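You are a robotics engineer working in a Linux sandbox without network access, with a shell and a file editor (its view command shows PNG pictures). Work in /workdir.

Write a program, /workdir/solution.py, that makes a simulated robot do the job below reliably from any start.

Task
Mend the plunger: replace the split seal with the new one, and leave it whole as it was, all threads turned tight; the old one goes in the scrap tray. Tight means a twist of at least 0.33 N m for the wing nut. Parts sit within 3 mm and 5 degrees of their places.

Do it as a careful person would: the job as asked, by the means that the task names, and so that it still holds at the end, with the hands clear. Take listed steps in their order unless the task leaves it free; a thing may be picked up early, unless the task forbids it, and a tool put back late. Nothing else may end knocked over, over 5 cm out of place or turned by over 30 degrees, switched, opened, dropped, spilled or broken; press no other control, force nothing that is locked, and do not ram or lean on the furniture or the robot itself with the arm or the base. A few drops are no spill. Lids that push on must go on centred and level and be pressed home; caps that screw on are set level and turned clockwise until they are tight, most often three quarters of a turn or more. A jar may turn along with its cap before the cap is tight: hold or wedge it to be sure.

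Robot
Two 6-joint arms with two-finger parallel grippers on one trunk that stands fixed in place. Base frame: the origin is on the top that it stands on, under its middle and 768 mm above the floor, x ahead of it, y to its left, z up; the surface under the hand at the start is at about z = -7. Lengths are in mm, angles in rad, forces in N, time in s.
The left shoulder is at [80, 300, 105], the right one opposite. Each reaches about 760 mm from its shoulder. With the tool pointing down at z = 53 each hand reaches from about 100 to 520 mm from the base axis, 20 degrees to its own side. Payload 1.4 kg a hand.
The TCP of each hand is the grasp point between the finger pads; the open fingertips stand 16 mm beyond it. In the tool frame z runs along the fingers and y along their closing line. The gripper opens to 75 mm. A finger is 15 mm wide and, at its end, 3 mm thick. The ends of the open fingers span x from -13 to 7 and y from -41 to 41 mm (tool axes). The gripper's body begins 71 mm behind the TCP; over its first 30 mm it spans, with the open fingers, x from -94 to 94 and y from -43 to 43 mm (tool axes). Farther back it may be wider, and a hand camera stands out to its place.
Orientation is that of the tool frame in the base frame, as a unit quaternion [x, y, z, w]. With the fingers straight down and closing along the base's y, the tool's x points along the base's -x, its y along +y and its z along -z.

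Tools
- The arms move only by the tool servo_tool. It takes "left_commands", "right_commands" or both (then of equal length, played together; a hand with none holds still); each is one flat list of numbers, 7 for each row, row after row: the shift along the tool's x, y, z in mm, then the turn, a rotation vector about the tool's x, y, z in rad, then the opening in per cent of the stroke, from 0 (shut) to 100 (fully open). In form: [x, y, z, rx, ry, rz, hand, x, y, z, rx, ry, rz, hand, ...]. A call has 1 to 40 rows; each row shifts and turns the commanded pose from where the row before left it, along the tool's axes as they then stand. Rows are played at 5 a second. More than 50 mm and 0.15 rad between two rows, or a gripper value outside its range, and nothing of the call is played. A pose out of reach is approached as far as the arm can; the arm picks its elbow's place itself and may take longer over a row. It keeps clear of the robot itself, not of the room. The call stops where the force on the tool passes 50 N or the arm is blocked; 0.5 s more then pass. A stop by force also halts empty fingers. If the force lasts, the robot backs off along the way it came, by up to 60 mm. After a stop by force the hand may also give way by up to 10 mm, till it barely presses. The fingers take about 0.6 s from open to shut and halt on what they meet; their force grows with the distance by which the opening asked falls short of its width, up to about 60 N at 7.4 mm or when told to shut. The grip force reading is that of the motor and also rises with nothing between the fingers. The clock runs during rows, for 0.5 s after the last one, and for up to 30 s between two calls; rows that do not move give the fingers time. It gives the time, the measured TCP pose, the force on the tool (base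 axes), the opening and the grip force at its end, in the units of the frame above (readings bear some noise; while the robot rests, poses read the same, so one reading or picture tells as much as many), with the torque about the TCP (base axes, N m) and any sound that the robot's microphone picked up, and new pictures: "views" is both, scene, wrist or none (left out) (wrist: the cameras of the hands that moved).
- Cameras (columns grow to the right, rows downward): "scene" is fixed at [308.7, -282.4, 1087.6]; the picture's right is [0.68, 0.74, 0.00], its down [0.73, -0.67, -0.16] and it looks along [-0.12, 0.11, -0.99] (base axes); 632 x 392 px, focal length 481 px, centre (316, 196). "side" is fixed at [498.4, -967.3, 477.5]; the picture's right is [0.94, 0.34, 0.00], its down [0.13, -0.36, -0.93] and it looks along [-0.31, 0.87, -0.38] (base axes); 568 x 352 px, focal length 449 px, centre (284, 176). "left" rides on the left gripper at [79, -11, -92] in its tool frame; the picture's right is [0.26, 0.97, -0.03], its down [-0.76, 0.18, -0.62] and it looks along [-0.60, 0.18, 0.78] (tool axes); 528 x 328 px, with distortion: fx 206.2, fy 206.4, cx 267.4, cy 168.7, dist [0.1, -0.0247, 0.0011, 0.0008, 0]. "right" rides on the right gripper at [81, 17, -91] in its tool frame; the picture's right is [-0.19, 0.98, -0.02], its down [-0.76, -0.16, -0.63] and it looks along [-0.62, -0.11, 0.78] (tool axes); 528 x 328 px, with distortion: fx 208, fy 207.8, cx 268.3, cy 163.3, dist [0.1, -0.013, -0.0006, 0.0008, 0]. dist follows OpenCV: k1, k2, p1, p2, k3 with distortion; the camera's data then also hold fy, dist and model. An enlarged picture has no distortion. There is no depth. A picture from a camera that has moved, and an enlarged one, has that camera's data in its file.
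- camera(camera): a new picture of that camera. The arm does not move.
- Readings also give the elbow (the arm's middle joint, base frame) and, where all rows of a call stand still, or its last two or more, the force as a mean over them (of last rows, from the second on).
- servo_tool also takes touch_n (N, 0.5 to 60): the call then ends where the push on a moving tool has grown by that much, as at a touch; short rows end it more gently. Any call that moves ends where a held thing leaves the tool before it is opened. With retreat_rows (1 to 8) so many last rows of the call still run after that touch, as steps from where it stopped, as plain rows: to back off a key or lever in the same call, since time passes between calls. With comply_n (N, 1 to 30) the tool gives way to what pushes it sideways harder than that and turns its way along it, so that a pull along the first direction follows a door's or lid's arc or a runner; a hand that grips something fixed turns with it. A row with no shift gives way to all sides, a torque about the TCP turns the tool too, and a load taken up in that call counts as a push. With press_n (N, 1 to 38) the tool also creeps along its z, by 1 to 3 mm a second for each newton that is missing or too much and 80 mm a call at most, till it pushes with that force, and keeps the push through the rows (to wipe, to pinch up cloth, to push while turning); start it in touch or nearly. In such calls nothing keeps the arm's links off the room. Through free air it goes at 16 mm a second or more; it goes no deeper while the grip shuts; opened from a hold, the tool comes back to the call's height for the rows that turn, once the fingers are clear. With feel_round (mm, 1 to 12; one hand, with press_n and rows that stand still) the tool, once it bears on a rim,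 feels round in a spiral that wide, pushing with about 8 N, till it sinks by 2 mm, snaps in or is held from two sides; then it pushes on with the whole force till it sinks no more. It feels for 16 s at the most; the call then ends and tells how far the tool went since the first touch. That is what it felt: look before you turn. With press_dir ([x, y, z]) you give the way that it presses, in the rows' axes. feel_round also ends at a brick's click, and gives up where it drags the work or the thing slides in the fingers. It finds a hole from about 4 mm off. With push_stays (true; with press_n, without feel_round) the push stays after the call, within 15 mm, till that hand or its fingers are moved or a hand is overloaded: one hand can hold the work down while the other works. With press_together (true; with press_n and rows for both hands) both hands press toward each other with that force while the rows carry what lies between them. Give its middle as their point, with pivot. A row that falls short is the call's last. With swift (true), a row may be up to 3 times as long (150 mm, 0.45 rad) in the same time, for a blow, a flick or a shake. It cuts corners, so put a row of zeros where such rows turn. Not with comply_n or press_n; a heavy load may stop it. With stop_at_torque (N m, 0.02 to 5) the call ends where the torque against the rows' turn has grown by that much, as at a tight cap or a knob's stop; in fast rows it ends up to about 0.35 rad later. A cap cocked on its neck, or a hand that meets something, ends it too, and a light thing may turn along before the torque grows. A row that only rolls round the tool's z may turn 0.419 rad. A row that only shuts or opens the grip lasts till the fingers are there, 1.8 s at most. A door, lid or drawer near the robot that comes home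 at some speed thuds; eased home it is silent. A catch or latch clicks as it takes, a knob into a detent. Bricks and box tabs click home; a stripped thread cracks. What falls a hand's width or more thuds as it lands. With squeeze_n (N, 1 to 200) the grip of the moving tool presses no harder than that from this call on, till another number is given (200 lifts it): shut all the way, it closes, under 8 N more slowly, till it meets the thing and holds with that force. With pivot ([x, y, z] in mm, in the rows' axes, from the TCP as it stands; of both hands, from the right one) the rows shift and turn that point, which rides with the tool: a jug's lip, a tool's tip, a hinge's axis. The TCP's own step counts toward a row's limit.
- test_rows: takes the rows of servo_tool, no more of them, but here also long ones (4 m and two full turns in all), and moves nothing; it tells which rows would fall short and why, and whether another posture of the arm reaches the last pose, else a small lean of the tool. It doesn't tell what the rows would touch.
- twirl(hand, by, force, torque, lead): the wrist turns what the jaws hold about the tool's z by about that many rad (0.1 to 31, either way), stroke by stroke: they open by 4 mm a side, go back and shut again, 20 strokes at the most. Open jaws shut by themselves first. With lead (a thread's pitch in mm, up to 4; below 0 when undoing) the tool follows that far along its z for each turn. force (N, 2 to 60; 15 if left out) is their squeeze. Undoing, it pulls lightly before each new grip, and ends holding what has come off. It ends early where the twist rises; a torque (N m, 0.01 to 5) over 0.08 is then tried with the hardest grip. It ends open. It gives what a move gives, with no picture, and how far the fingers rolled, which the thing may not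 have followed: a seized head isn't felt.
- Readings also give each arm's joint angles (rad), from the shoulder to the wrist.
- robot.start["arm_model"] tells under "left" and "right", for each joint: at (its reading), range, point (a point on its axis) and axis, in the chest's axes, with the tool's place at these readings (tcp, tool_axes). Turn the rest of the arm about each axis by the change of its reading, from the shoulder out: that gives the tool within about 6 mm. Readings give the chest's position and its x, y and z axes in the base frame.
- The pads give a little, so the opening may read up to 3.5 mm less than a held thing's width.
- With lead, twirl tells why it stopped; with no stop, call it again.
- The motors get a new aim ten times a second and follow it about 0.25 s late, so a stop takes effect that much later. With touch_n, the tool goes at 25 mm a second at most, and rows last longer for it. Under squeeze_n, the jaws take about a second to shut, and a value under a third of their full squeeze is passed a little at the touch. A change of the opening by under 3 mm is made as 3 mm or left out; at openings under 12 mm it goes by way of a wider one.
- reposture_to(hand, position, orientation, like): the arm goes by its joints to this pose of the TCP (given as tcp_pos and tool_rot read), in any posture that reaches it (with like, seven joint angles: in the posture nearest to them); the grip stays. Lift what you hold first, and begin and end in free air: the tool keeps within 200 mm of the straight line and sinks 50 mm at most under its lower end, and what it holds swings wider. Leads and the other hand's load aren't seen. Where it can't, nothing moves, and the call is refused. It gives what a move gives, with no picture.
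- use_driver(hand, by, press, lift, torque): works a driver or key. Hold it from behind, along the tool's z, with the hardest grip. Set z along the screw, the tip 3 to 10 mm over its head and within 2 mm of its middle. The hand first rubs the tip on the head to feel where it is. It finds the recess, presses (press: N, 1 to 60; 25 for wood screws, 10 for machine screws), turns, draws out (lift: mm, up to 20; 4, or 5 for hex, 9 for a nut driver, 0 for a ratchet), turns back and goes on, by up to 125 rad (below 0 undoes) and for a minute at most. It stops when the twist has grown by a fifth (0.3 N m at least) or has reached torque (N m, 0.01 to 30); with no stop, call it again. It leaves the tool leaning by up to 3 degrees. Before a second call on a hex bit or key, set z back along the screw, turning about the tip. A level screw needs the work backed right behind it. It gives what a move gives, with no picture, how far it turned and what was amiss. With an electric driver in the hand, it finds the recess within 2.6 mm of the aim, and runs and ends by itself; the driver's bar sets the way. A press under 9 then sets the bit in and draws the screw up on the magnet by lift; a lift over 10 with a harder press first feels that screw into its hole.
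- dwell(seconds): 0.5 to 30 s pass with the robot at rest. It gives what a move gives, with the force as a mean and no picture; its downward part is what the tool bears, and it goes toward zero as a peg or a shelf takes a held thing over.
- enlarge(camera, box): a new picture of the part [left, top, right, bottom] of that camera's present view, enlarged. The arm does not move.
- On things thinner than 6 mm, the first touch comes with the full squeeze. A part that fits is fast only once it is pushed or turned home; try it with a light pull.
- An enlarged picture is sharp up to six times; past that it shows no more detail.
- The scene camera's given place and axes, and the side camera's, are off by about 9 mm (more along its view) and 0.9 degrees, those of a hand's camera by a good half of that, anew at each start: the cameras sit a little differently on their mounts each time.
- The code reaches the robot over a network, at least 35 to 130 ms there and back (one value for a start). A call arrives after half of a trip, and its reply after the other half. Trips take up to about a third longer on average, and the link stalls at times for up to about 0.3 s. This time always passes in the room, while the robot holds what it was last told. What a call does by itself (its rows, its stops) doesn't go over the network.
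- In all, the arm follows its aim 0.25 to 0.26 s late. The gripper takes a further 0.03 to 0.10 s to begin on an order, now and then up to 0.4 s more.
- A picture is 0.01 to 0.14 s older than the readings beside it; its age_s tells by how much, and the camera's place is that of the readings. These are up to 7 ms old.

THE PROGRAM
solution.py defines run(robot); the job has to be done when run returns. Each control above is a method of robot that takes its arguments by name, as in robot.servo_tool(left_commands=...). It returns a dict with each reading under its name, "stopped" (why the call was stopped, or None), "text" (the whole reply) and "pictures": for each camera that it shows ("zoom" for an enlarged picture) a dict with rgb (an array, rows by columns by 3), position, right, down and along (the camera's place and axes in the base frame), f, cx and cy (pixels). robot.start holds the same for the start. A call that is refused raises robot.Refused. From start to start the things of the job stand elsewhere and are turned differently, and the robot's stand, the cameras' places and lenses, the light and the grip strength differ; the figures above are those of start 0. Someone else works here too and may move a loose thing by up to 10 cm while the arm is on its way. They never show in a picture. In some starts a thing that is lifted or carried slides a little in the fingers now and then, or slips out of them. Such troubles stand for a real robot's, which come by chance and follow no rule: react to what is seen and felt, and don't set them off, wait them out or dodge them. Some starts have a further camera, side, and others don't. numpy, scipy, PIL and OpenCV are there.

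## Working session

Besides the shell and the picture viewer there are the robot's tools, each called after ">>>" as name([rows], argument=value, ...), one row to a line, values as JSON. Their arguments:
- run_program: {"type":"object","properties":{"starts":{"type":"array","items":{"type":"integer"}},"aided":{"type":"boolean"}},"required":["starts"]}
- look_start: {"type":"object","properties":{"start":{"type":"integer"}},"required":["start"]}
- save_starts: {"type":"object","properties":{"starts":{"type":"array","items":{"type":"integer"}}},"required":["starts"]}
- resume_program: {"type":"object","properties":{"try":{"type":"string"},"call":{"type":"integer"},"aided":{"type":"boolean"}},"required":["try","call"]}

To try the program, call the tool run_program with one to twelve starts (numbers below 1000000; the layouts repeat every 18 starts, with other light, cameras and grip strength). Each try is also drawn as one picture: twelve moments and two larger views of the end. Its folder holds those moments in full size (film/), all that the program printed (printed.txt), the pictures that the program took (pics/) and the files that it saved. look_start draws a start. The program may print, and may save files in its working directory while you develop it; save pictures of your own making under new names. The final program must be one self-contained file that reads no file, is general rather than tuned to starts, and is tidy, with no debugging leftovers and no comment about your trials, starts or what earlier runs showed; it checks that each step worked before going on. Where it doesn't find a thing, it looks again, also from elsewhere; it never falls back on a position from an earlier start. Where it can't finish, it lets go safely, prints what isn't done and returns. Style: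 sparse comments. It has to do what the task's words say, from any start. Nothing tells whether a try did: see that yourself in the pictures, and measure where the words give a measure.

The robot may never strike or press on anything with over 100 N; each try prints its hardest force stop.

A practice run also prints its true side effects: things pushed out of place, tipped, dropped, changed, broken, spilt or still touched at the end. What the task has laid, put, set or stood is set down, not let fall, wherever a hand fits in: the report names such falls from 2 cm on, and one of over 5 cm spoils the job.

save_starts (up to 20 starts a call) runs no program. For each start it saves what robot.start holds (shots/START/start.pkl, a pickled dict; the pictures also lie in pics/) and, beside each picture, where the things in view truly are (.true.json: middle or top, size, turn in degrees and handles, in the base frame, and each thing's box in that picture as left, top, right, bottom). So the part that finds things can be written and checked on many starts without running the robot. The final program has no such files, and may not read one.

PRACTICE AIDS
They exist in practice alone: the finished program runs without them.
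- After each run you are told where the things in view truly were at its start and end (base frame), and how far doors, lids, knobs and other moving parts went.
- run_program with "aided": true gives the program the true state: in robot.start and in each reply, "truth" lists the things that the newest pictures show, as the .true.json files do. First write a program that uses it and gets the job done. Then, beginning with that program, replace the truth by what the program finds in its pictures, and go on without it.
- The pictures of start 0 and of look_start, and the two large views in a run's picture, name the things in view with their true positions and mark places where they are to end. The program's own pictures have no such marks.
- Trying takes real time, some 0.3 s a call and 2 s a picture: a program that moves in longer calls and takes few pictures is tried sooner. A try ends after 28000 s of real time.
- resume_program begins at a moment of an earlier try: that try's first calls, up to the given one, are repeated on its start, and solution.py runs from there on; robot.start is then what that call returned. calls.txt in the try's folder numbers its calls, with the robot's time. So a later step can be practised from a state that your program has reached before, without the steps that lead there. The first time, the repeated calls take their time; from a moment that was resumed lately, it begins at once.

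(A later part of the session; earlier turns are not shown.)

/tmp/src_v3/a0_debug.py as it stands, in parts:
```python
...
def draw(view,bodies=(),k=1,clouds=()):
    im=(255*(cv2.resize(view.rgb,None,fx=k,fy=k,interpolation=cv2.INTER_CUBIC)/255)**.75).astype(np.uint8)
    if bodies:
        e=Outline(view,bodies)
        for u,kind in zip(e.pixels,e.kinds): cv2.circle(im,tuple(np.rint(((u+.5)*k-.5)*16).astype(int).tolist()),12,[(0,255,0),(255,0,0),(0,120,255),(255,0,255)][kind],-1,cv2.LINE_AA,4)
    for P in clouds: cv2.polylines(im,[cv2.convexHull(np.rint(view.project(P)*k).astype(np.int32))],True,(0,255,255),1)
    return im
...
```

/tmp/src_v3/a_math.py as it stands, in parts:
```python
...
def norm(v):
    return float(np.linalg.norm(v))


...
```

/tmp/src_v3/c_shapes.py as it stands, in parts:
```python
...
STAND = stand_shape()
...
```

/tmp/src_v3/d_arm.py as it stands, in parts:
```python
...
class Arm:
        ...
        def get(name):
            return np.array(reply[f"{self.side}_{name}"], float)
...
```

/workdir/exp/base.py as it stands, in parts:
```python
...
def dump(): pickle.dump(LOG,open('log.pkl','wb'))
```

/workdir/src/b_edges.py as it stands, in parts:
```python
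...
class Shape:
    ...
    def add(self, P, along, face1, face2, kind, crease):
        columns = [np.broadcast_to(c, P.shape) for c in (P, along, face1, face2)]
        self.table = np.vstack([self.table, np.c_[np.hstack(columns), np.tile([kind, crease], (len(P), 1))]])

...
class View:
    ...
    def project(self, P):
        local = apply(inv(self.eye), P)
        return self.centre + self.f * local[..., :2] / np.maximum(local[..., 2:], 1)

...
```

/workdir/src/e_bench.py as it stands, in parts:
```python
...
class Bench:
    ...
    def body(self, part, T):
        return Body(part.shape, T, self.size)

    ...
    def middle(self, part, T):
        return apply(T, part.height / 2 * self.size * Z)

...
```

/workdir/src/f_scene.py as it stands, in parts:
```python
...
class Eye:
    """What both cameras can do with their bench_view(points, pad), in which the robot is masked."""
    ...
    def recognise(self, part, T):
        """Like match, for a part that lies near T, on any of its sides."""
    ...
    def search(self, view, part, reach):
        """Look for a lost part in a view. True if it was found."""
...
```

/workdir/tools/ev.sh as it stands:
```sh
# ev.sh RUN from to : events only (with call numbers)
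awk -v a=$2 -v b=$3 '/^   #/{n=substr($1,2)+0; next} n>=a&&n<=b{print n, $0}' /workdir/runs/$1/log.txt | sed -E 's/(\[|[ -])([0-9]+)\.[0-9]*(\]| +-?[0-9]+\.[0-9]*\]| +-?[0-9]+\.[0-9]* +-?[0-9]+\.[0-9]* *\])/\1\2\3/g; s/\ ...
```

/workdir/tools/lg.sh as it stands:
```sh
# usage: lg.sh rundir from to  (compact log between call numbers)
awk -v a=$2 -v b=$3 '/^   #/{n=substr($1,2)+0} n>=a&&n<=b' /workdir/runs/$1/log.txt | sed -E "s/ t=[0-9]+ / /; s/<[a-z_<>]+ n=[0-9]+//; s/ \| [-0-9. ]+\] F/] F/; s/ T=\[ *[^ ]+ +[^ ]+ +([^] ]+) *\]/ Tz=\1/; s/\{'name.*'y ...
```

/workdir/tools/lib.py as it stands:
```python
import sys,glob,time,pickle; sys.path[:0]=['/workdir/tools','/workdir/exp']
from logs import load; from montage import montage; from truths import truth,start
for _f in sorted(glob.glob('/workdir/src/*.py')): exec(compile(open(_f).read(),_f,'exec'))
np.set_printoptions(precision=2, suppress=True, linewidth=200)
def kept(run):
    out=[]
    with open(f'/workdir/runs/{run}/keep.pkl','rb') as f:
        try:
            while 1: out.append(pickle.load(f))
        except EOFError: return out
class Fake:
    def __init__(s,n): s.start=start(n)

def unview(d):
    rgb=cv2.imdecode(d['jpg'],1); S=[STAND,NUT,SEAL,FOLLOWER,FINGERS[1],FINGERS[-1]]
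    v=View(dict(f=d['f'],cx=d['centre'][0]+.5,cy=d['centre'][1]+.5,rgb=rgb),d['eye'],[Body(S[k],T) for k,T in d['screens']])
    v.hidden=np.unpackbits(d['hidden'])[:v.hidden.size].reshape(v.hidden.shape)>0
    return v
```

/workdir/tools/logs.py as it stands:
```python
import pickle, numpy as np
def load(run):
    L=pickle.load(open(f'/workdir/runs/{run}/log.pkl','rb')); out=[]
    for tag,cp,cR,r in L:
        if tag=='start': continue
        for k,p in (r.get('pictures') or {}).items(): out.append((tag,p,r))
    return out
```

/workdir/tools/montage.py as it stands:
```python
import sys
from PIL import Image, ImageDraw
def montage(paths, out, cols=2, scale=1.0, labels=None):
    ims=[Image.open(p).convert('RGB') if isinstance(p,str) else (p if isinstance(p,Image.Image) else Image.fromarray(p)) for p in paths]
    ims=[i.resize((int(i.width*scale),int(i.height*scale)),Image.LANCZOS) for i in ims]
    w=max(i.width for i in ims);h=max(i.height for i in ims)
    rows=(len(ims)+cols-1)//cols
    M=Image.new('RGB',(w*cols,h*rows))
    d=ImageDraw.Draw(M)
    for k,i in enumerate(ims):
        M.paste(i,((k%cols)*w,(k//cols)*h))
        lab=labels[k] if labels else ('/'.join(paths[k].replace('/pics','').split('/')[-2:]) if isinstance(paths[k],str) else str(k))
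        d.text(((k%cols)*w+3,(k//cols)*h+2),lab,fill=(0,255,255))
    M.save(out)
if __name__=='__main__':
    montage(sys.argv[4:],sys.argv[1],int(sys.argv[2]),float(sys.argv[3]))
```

```bash
cd /workdir && for s in 3 13; do n=$(grep -n "force" runs/026_start$s/log.txt | head -1 | cut -d: -f1); sed -n $((n-5)),$((n+1))p runs/026_start$s/log.txt | cut -c1-260 | sed -E 's/ +/ /g'; echo; done; for s in 0 3 6 10 14 15; do echo "== $s"; grep -E "STEP spill|TROUBLE|DROP|ERROR" runs/026_start$s/log.txt | cut -c1-70 | uniq -c | sed 's/ \+/ /g; s/TROUBLE the//' | tr '\n' ';' | cut -c1-1300; echo; done
```

```text
 #449 t=738 settle<pick_up n=1 p=[305.9 49.4 28.8] roll=1 err=[-0.5 -0.1 -0.1 | -0.2 0.2 -0.1] F=[ 1. -1.1 0.5] T=[ 0. -0.03 0.01] w=48.0 g=0.0 
 #450 t=739 jaws<close_on n=2 p=[306.1 50.1 29.5] roll=1 err=[-0.3 0.6 0.6 | -0.1 0.1 -0.1] F=[-0.9 -1.9 -0.5] T=[ 0.02 0.01 -0.03] w=28.9 g=40.2 {'squeeze_n': 40.0} 
 #451 t=741 rise<pick_up n=5 p=[306.4 50.4 52.9] roll=1 err=[-0.1 1.0 -1.0 | -0.1 0.1 -0.1] F=[-0.1 -0.9 -1.5] T=[-0.01 -0.03 0. ] w=28.9 g=39.4 
held follower [-0.4 0.5 0.1 | 0.0 -0.4 -0.0] tilt 1 0.84 TRUE [309.0, 44.0, 33.0] t0
 #453 t=745 rise<spill n=16 p=[304.5 46.9 140.5] roll=1 err=[-0.5 -0.2 -3.2 | -0.5 0.3 -0.1] F=[ 2.3 2.3 -0.5] T=[0.01 0. 0.01] w=28.9 g=39.6 
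 #454 t=748 spill<attempt n=13 p=[296.2 36.3 80.5] roll=-12 err=[2.6 3.7 33.6 | -3.6 0.5 1.2] F=[2. 0.1 0.4] T=[-0.09 0.14 0.02] w=28.9 g=39.9 stopped in row 13 (right hand): the force on the tool passed its limit at 70 N (the readings are from after t
 #455 t=750 jaws<spill n=2 p=[295.8 36.7 81.9] roll=-12 err=[-0.4 0.4 1.4 | 0.4 -0.3 0.0] F=[ 0.3 -0.4 0.2] T=[-0.03 0.03 0.05] w=74.9 g=0.1 stops so far: 1, the hardest at 70 N

 #443 t=718 settle<pick_up n=1 p=[399.9 450. 18.1] roll=-0 err=[-0.4 -0.2 0.3 | -0.0 -0.2 0.3] F=[-0.2 1.1 0.6] T=[0.01 0.01 0. ] w=68.6 g=0.1 
 #444 t=720 jaws<close_on n=2 p=[399.3 450.8 17. ] roll=-1 err=[-1.0 0.6 -0.8 | -0.2 0.0 0.1] F=[ 2. -0.1 0.9] T=[-0.02 0.06 0.02] w=49.6 g=38.3 {'squeeze_n': 40.0} 
 #445 t=722 rise<pick_up n=5 p=[399.4 448.5 36.6] roll=-0 err=[-1.0 -1.8 -6.2 | -0.4 0.4 -0.0] F=[-1. -0.5 -2.5] T=[ 0.04 -0.05 0. ] w=49.6 g=38.7 
held new seal [-0.3 1.4 0.3 | 0.2 -0.3 -0.0] tilt 1 0.96 TRUE [400.0, 448.0, 26.0] t0
 #447 t=725 rise<spill n=15 p=[400.3 449.8 128.7] roll=-0 err=[0.3 -0.4 -4.1 | -0.3 0.3 -0.0] F=[6.1 3. 1.6] T=[-0.03 0.06 -0.02] w=49.6 g=38.7 
 #448 t=729 spill<attempt n=14 p=[385.8 442.4 94.2] roll=-4 err=[1.3 0.3 -0.1 | -2.7 5.1 0.4] F=[ 0.3 0. -1.9] T=[-0.01 -0.02 0.03] w=49.6 g=38.2 stopped in row 14 (left hand): the force on the tool passed its limit at 86 N (the readings are from after 
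 #449 t=730 jaws<spill n=2 p=[385.8 442.2 93.9] roll=-4 err=[0.0 -0.2 -0.3 | -0.1 0.3 0.1] F=[-0.6 0.3 0.4] T=[-0.01 0.02 -0.03] w=75.0 g=0.0 stops so far: 1, the hardest at 86 N

== 0
 1 STEP spill wing nut; 1 DROP wing nut TRUE [293.0, -479.0, 3.0] t0; 1  wing nut has slipped; 1 STEP spill new seal; 1 DROP new seal TRUE [498.0, -421.0, 2.0] t180; 1  new seal has slipped; 1  new seal is not in the fingers as it should be; 1  new seal cannot be stood up; 1  new seal is not in the fingers as it should be; 1  new seal cannot be stood up; 1 STEP spill follower; 4  arm cannot reach; 1 DROP follower TRUE [234.0, -217.0, 12.0] t111; 1  follower has slipped; 7  follower cannot be stood up;

== 3
 1 STEP spill wing nut; 1 DROP wing nut TRUE [403.0, -465.0, 6.0] t0; 1  wing nut has slipped; 1 STEP spill new seal; 1 DROP new seal TRUE [295.0, -403.0, 4.0] t0; 1  new seal has slipped; 1  new seal is not where it should lie; 1  new seal is nowhere to be seen; 2  new seal is not where it should lie; 1 STEP spill follower; 1  follower is not where it should lie; 1 DROP follower TRUE [209.0, -4.0, 12.0] t107; 1  follower has slipped; 1 STEP spill wing nut; 1 DROP wing nut TRUE [398.0, -474.0, 4.0] t90; 1  wing nut has slipped; 1  wing nut is not where it should lie; 5  wing nut is nowhere to be seen; 1  wing nut is not where it should lie;

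== 6
 1 STEP spill wing nut; 2  arm cannot reach; 1 DROP wing nut TRUE [313.0, -146.0, 4.0] t0; 1  wing nut has slipped; 1 STEP spill new seal; 1 DROP new seal TRUE [387.0, -150.0, 2.0] t0; 1  new seal has slipped; 1 STEP spill follower; 1 DROP follower TRUE [144.0, -15.0, 12.0] t111; 1  follower has slipped; 4  follower is not where it should lie; 1 STEP spill wing nut; 8  arm cannot reach;

== 10
 1 STEP spill wing nut; 1 DROP wing nut TRUE [377.0, -339.0, 6.0] t90; 1  wing nut has slipped; 2  wing nut is not where it should lie; 5  wing nut is nowhere to be seen;

== 14
 1  follower has slipped; 1 STEP spill wing nut; 1 DROP wing nut TRUE [371.0, -213.0, 4.0] t0; 1  wing nut has slipped; 1  wing nut is not where it should lie; 1 STEP spill new seal; 1  arm cannot reach; 1 DROP new seal TRUE [211.0, -250.0, 142.0] t49; 1  new seal has slipped; 1 STEP spill follower; 1 DROP follower TRUE [204.0, -166.0, 11.0] t110; 1  follower has slipped; 1  arm was stopped on its way (stopped in row 9 (right hand):; 1 STEP spill wing nut; 1 DROP wing nut TRUE [354.0, -188.0, 4.0] t90; 1  wing nut has slipped; 1  wing nut is not where it should lie; 6  place is out of the arm's reach;

== 15
 1 STEP spill wing nut; 1 DROP wing nut TRUE [384.0, 385.0, 1.0] t180; 1  wing nut has slipped; 1  wing nut is not where it should lie; 1 STEP spill new seal; 1 DROP new seal TRUE [337.0, 2.0, 0.0] t180; 1  new seal has slipped; 1 STEP spill follower; 2  arm cannot reach; 1 DROP follower TRUE [280.0, 436.0, 7.0] t108; 1  follower has slipped; 1 STEP spill wing nut; 4  arm cannot reach; 1 DROP wing nut TRUE [324.0, 360.0, 1.0] t0; 1  wing nut has slipped; 1 STEP spill new seal; 1 DROP new seal TRUE [169.0, 49.0, 0.0] t0; 1  new seal has slipped; 1 STEP spill wing nut; 1  arm cannot reach; 1 DROP wing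 nut TRUE [358.0, 357.0, 1.0] t180; 1  wing nut has slipped; 3  wing nut is not where it should lie;
```

```bash
cd /workdir && cat > tools/t10.py <<'E'
# list recognise calls where the part was within the search window but not (rightly) found; save them to /tmp/cases.pkl
exec(open('/workdir/tools/lib.py').read())
import re
cases=[]
for run in sys.argv[1:]:
    run=run.split('/')[-1]; lines=[l for l in open(f'/workdir/runs/{run}/log.txt') if l.startswith('recognise')]
    K=[(c,d) for t,c,d in kept(run) if t=='recognise']; seen=set()
    for l,(c,d) in zip(lines,K):
        b=Bench(Fake(0)) if 'b' not in dir() else b; b.size=d['size']; part=b.parts[d['part']]; tr=d['truth'].get('brass follower' if part.name=='follower' else part.name)
        if not tr: continue
        m=re.search(r'\[(.*?)\] tilt (\d+) (\S+) (\S+)',l); p=np.array(m[1].split(),float); met=float(m[4])
        near=norm((b.middle(part,d['T'])-tr['centre'])[:2]); right=norm((p-tr['centre'])[:2])<20 and abs(int(m[2])-tr['tilt'])<15
        kind='hit' if right and met>.66 else 'false' if met>.6 and not right else 'miss' if near<35 else 'none'
        key=(kind,l.split()[1],part.name,tuple(tr['centre']),tuple(np.round(p/30)) if kind=='false' else 0)
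        if kind!='none' and key not in seen: cases.append((kind,run,c,l.split()[1],d,l.strip()))
        seen.add(key)
pickle.dump(cases,open('/tmp/cases.pkl','wb'))
import collections
print(collections.Counter((k,cam,d['part']) for k,r,c,cam,d,l in cases))
E
python3 tools/t10.py runs/02[56]_start*; python3 - <<'E'
import pickle,re,glob,sys
sys.path.insert(0,'/workdir/tools')
from montage import montage
C=pickle.load(open('/tmp/cases.pkl','rb')); fs=[]
for k,r,c,cam,d,l in C:
    if k=='miss':
        print(len(fs),r,c,re.sub(r'\.\d*(?=[ ,\]])(?=[^\[]*\])','',re.sub(' +',' ',l[10:]))); fs+=glob.glob(f'/workdir/runs/{r}/v*_{c}_sight.jpg')[:1]
open('/tmp/fs','w').write(' '.join(fs))
E
python3 tools/montage.py /tmp/m.png 5 0.62 $(cat /tmp/fs | cut -d' ' -f1-25); grep -B3 -A2 "stopped on its way" runs/026_start14/log.txt | cut -c1-330
```

```text
Counter({('hit', 'HandCamera', 3): 76, ('hit', 'HandCamera', 2): 59, ('hit', 'HandCamera', 1): 57, ('hit', 'Scene', 3): 26, ('hit', 'HandCamera', 0): 20, ('hit', 'Scene', 1): 15, ('hit', 'Scene', 2): 12, ('hit', 'Scene', 0): 8, ('false', 'HandCamera', 3): 8, ('false', 'HandCamera', 1): 8, ('miss', 'HandCamera', 3): 7, ('miss', 'Scene', 3): 5, ('false', 'Scene', 2): 5, ('false', 'Scene', 1): 5, ('miss', 'HandCamera', 2): 4, ('miss', 'HandCamera', 1): 4, ('miss', 'Scene', 2): 3, ('miss', 'HandCamera', 0): 1, ('false', 'Scene', 3): 1, ('false', 'HandCamera', 2): 1})
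0 025_start101 386 HandCamera follower [372 129 10] tilt 132 0.00 0.57 TRUE [399, 171, 108] t1
1 025_start101 396 HandCamera follower [332 133 11] tilt 135 0.17 0.55 TRUE [314, 177, 111] t2
2 025_start22 407 HandCamera wing nut [ 246 -338 7] tilt 90 0.66 0.66 TRUE [248, -344, 2] t90
3 025_start27 139 Scene wing nut [ 404 -167 14] tilt 90 0.30 0.60 TRUE [404, -171, 8] t90
4 025_start31 404 HandCamera wing nut [254 458 40 ] tilt 161 0.48 0.56 TRUE [259, 455, 12] t0
5 025_start34 270 HandCamera split seal [344 271 12] tilt 169 0.32 0.58 TRUE [327, 257, 10] t0
6 026_start0 187 Scene wing nut [ 301 -472 5] tilt 0 0.65 0.65 TRUE [293, -479, 3] t0
7 026_start10 184 HandCamera wing nut [ 365 -338 17] tilt 90 0.65 0.65 TRUE [377, -339, 6] t90
8 026_start13 338 HandCamera follower [121 58 22 ] tilt 113 0.50 0.66 TRUE [123, 57, 16] t110
9 026_start14 404 Scene follower [ 210 -163 11] tilt 112 0.21 0.66 TRUE [204, -166, 11] t110
10 026_start14 507 Scene wing nut [ 356 -183 13] tilt 89 0.36 0.63 TRUE [354, -188, 4] t90
11 026_start14 517 HandCamera wing nut [ 363 -181 15] tilt 104 0.31 0.59 TRUE [354, -188, 4] t90
12 026_start15 191 Scene wing nut [373 390 1] tilt 0 0.58 0.58 TRUE [384, 385, 1] t180
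13 026_start15 613 HandCamera wing nut [242 355 13 ] tilt 107 0.50 0.58 TRUE [262, 353, -1] t90
14 026_start15 732 HandCamera wing nut [264 345 11] tilt 70 0.51 0.56 TRUE [296, 345, -1] t90
15 026_start15 739 Scene wing nut [290 340 11] tilt 87 0.37 0.62 TRUE [296, 345, -1] t90
16 026_start3 271 HandCamera new seal [ 435 -417 24] tilt 137 0.27 0.50 TRUE [432, -417, 34] t2
17 026_start3 329 HandCamera new seal [ 303 -428 15] tilt 55 0.14 0.36 TRUE [325, -419, 110] t0
18 026_start3 338 HandCamera new seal [ 366 -498 20] tilt 134 0.10 0.35 TRUE [390, -482, 113] t0
19 026_start3 359 HandCamera new seal [ 502 -255 15 ] tilt 99 0.29 0.29 TRUE [475, -253, 65] t23
20 026_start3 466 Scene follower [208 -1 15] tilt 110 0.18 0.60 TRUE [209, -4, 12] t107
21 026_start3 557 HandCamera wing nut [ 394 -471 14] tilt 94 0.53 0.53 TRUE [398, -474, 4] t90
22 026_start6 273 Scene follower [139 -6 17] tilt 112 0.25 0.63 TRUE [144, -15, 12] t111
23 026_start6 299 HandCamera follower [136 -3 9] tilt 112 0.65 0.65 TRUE [144, -15, 12] t111
park lean 33.0 room [ 94.93 121.52 113.56 106.48  86.93  90.    93.82 112.37  92.58 119.23  97.35 106.56]
travel [ 314.27 -353.94   43.03] 148 17
   #422 t=705 travel<park n=17 p=[ 281.1 -253.2   95. ] roll=-22 err=[-34.8 98.4 49.8 | -18.6 -25.6 5.6] F=[2.6 1.5 0.4] T=[-0.01 -0.04  0.04] w=0.0 g=20.3  stopped in row 9 (right hand): the held thing left the tool; the commanded pose is now the measured one 
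TROUBLE the arm was stopped on its way (stopped in row 9 (right hand): the held thing left the tool; the commanded pose is now the measured one)
   #423 t=706 recover<attempt n=1 p=[ 281.2 -252.9   94.9] roll=-22 err=[0.1 0.3 -0.1 | 0.0 0.0 0.1] F=[ 0.3 -0.2  0.9] T=[-0.02  0.01 -0.02] w=0.0 g=20.1   
   #424 t=707 jaws<recover n=2 p=[ 281.2 -252.9   94.9] roll=-22 err=[0.1 0.3 -0.1 | 0.0 0.0 0.1] F=[0.2 0.  0.4] T=[ 0.    0.02 -0.01] w=0.0 g=20.3   
```

View /tmp/m.png

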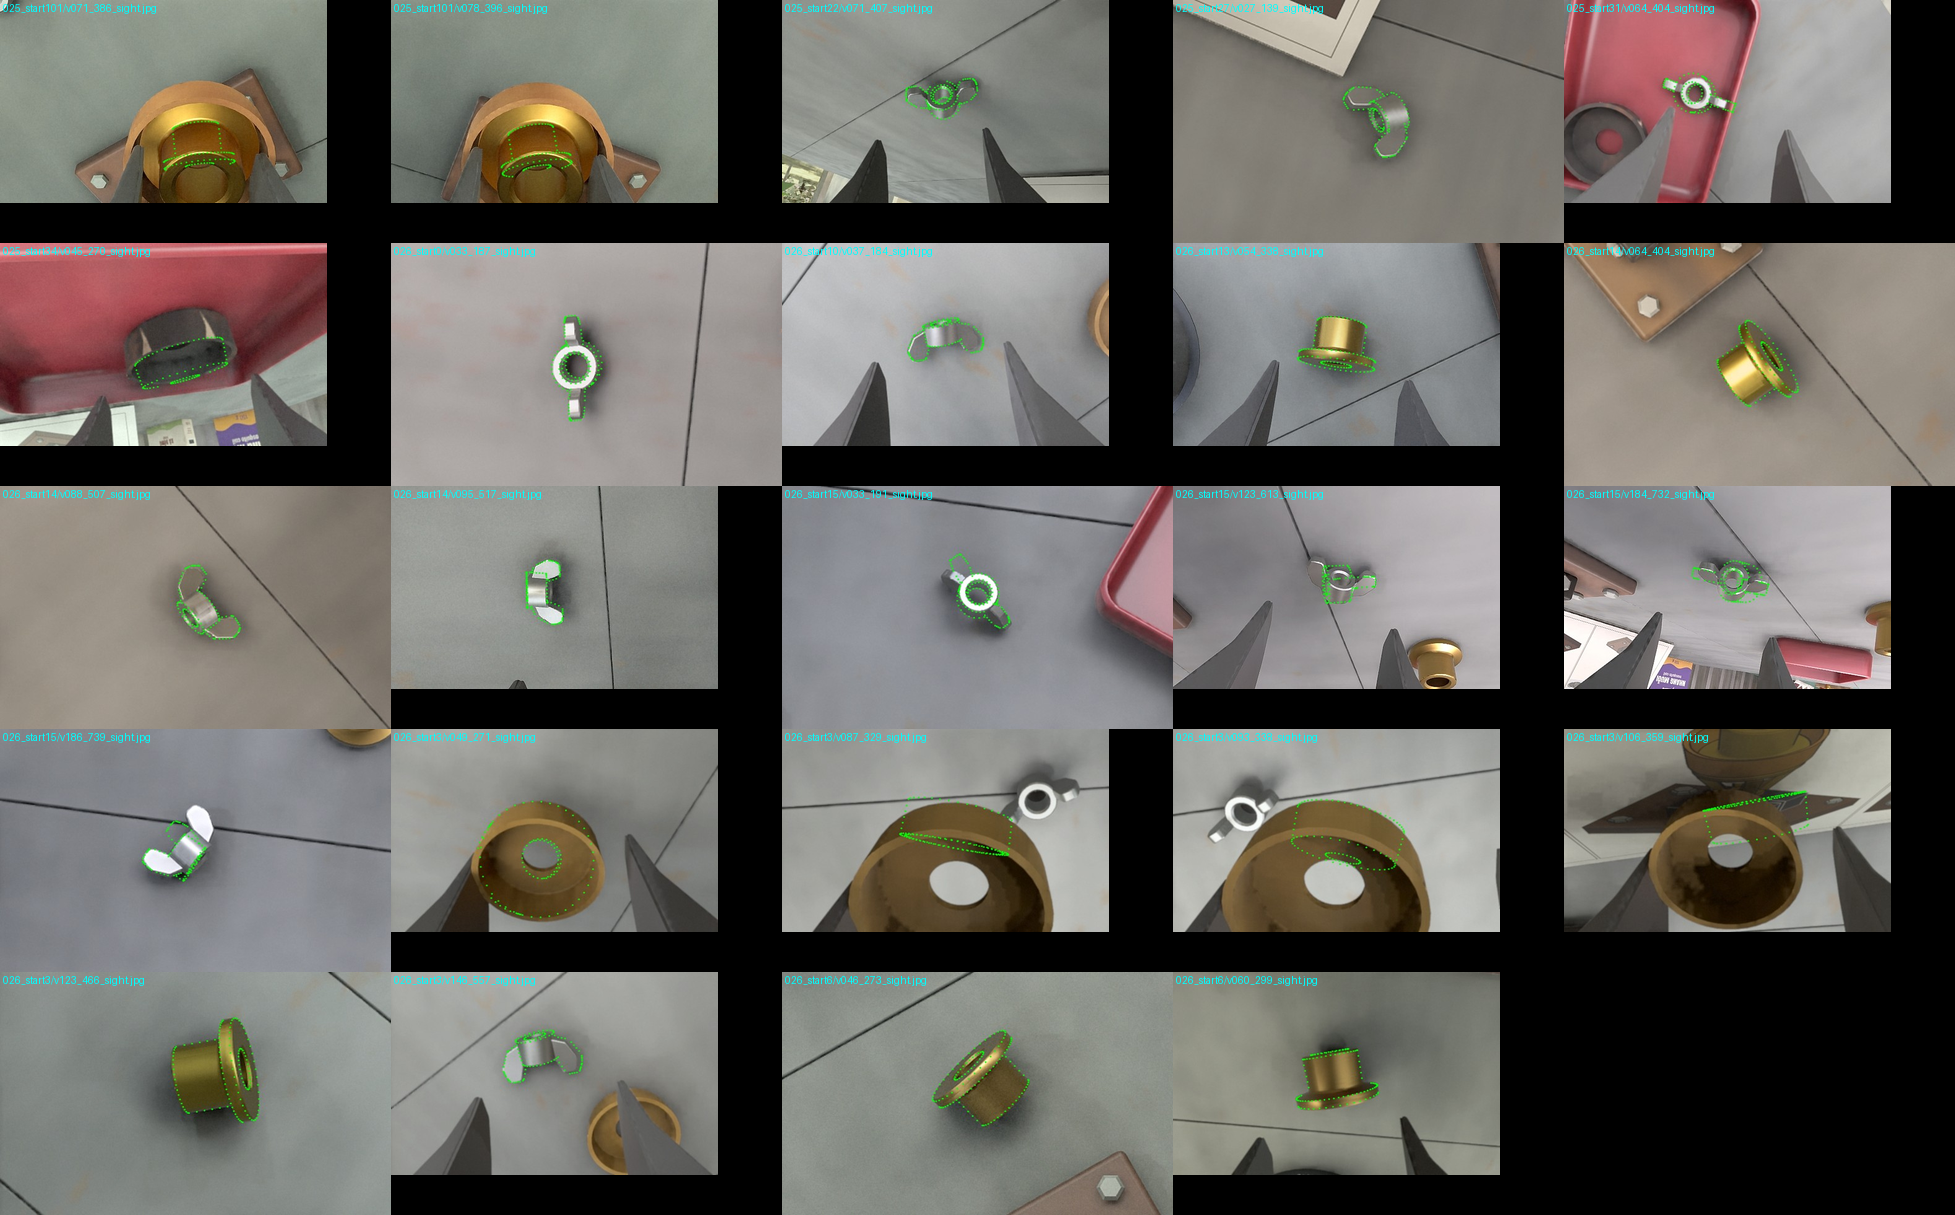

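```bash
cd /workdir && sh tools/lg.sh 026_start3 250 271 170 | grep -v "^travel\|^choose" | tail -22; sh tools/ev.sh 026_start0 800 900 130 | grep -v travel | head -24; cat > /tmp/t.py <<'E'
exec(open('/workdir/tools/lib.py').read())
shot=keep=say=true_of=lambda *a,**k:None
C=[c for c in pickle.load(open('/tmp/cases.pkl','rb')) if c[0]=='miss']; ims=[]
for i in (9,20,22,3,10,7):
    k,r,c,cam,d,l=C[i]
    e=Eye(); e.bench=b=Bench(Fake(0)); b.size,b.W=d['size'],d['W']; v=unview(d['view']); v.screens=[s for s in v.screens if s.shape is not STAND]
    e.bench_view=lambda *a: v; e.robot=type('R',(),dict(truth=d['truth'])); part=b.parts[d['part']]
    T,met,_=e.recognise(part,d['T']); u=(v.project(b.middle(part,T))*3).astype(int); im=draw(v,[b.body(part,T)],3)
    im=np.pad(im,((300,300),(300,300),(0,0))); ims.append(im[u[1]+30:u[1]+570,u[0]+30:u[0]+570])
montage(ims,'/tmp/m.png',3)
E
python3 /tmp/t.py
```

```text
 #252 pick_up p=[ 298.3 -399.3 37.9] roll=-28 err=[1.3 1.1 0.4] F=[-0.4 -0.8 1.3] Tz=0.07 w=74.9 g=0.1 
 #253 settle p=[ 297. -399.7 14.2] roll=-28 err=[0.0 0.7 -0.2] F=[-0.2 0.8 1.1] Tz=0.02 w=74.9 g=0.1 
 #254 settle p=[ 295.5 -400.4 13.3] roll=-28 err=[-1.5 0.0 -1.2] F=[-2.2 2.6 0.3] Tz=-0.01 w=74.9 g=0.1 
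 #255 settle p=[ 296. -400.5 14. ] roll=-28 err=[-1.0 -0.1 -0.4] F=[-2.9 1.9 -0.5] Tz=0.01 w=74.9 g=0.2 
 #256 settle p=[ 297.1 -400.5 14.2] roll=-28 err=[0.1 -0.0 -0.3] F=[-1.3 0.7 0.4] Tz=0.02 w=74.9 g=0.0 
 #257 jaws p=[ 297.6 -400.4 14.3] roll=-28 err=[0.6 0.1 -0.2] F=[-1. 0.2 -0.1] Tz=0.03 w=53.4 g=38.7 {'squeeze_n': 40.0} 
 #258 rise p=[ 297.4 -400.5 36.6] roll=-28 err=[0.4 -0.0 -2.9] F=[-1.9 0.1 -1.9] Tz=0.01 w=53.4 g=38.3 
held new seal [0.3 0.5 -0.4 | -0.4 -0.1 0.0] tilt 1 0.92 TRUE [296.0, -402.0, 26.0] t0
park lean 59.99 room [ 93.31 104.68 88.88 75.03 82.96 78.74 68.94 70.74 68.45 72.85 75.84 73.53]
 #262 travel p=[ 437.6 -408.4 41.6] roll=-0 err=[2.0 -0.3 0.7] F=[ 0.5 -0.8 0.4] Tz=0.03 w=53.4 g=39.1 
 #263 lower p=[ 436.4 -408.6 24.5] roll=-0 err=[0.7 -0.5 1.6] F=[ 0. -0.3 0.1] Tz=-0.01 w=53.4 g=38.8 
 #264 settle p=[ 436.4 -408.6 24.6] roll=-0 err=[0.7 -0.5 1.7] F=[-0.3 -0.2 1. ] Tz=0. w=53.4 g=39.4 
 #265 lower p=[ 436.4 -408.6 14.4] roll=-0 err=[0.8 -0.5 1.5] F=[ 0.1 -0.2 0.2] Tz=0.02 w=53.4 g=38.6 
 #266 lower p=[ 436.9 -409. 12.9] roll=-0 err=[1.3 -0.8 4.0] F=[0.1 1. 3.7] Tz=0.03 w=53.4 g=39.0 
 #267 lower p=[ 436.9 -408.8 13. ] roll=-0 err=[1.3 -0.6 8.1] F=[ 3.2 -0.9 5. ] Tz=0.01 w=53.4 g=38.8 
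 #268 rise p=[ 435.5 -409. 13.8] roll=-0 err=[-0.1 -0.8 -0.1] F=[0.5 0. 0.5] Tz=-0.04 w=53.4 g=38.4 
 #269 jaws p=[ 435.8 -409. 13.7] roll=-0 err=[0.2 -0.8 -0.2] F=[-0.5 0.3 -0.1] Tz=0.02 w=65.1 g=0.0 
 #270 release p=[ 434.6 -409.1 43.3] roll=0 err=[-1.0 -0.7 -5.1] F=[-0.5 -0.3 -0.3] Tz=0.02 w=65.1 g=0.0 
recognise HandCamera new seal [ 435.64 -417.88 24.04] tilt 137 0.27 0.50 TRUE [432.0, -417.0, 34.0] t2
TROUBLE the new seal is not where it should lie
808 rec hand follower [ 243 -213.98 11.55] tilt 111 0.82 0.86 TRUE [234, -217, 12] t111
808 choose [ 233 -220.82 26.08] 10 8697 22
826 held follower [5.0 -3.5 0.5 | 0 -0.0 1.2] tilt 119 0.96 TRUE [230, -217, 30] t112
826 choose [ 269 -333.65 27.4 ] 95 610 60
826 park lean 33.0 room [95.51 84.76 76.11 72.16 66.99 62.27 66.22 65.2 56.44 59 57.43 59.73]
840 rec hand follower [ 267 -309.95 13.69] tilt 111 0.52 0.96 TRUE [262, -316, 12] t111
840 choose [ 267 -319.78 28.25] -86 1781 39
844 rec hand follower [ 268 -314.75 11.94] tilt 111 0.72 0.72 TRUE [262, -316, 12] t111
844 choose [ 268 -324.57 26.53] -84 1781 39
852 held follower [-0.3 0.4 0.8 | 0 -0.0 -0.7] tilt 107 0.85 TRUE [258, -316, 33] t110
852 choose [ 262 -328.51 28.17] 0 -131 60
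852 park lean 21.0 room [95.51 84.76 76.11 72.16 66.99 62.27 66.22 65.2 56.44 59 57.43 59.73]
863 rec hand follower [ 242 -326.26 16.64] tilt 111 0.50 0.73 TRUE [238, -328, 12] t111
863 choose [ 251 -327.72 31.16] -1 1614 22
870 rec hand follower [ 244 -326.46 13.76] tilt 111 0.67 0.67 TRUE [238, -328, 12] t111
870 choose [ 253 -327.96 28.29] -1 1622 22
883 held follower [1.1 -0.6 -0.5 | 0 0.5 0.2] tilt 103 0.86 TRUE [236, -328, 34] t110
883 choose [ 261 -328.13 31.53] 0 -134 60
883 park lean 14.999999999999998 room [95.51 84.76 76.11 72.16 66.99 62.27 66.22 65.2 56.44 59 57.43 59.73]
895 rec hand follower [ 241 -325.39 14.49] tilt 109 0.31 0.81 TRUE [238, -328, 12] t111
895 choose [ 251 -326.64 28.64] 0 1593 22
```

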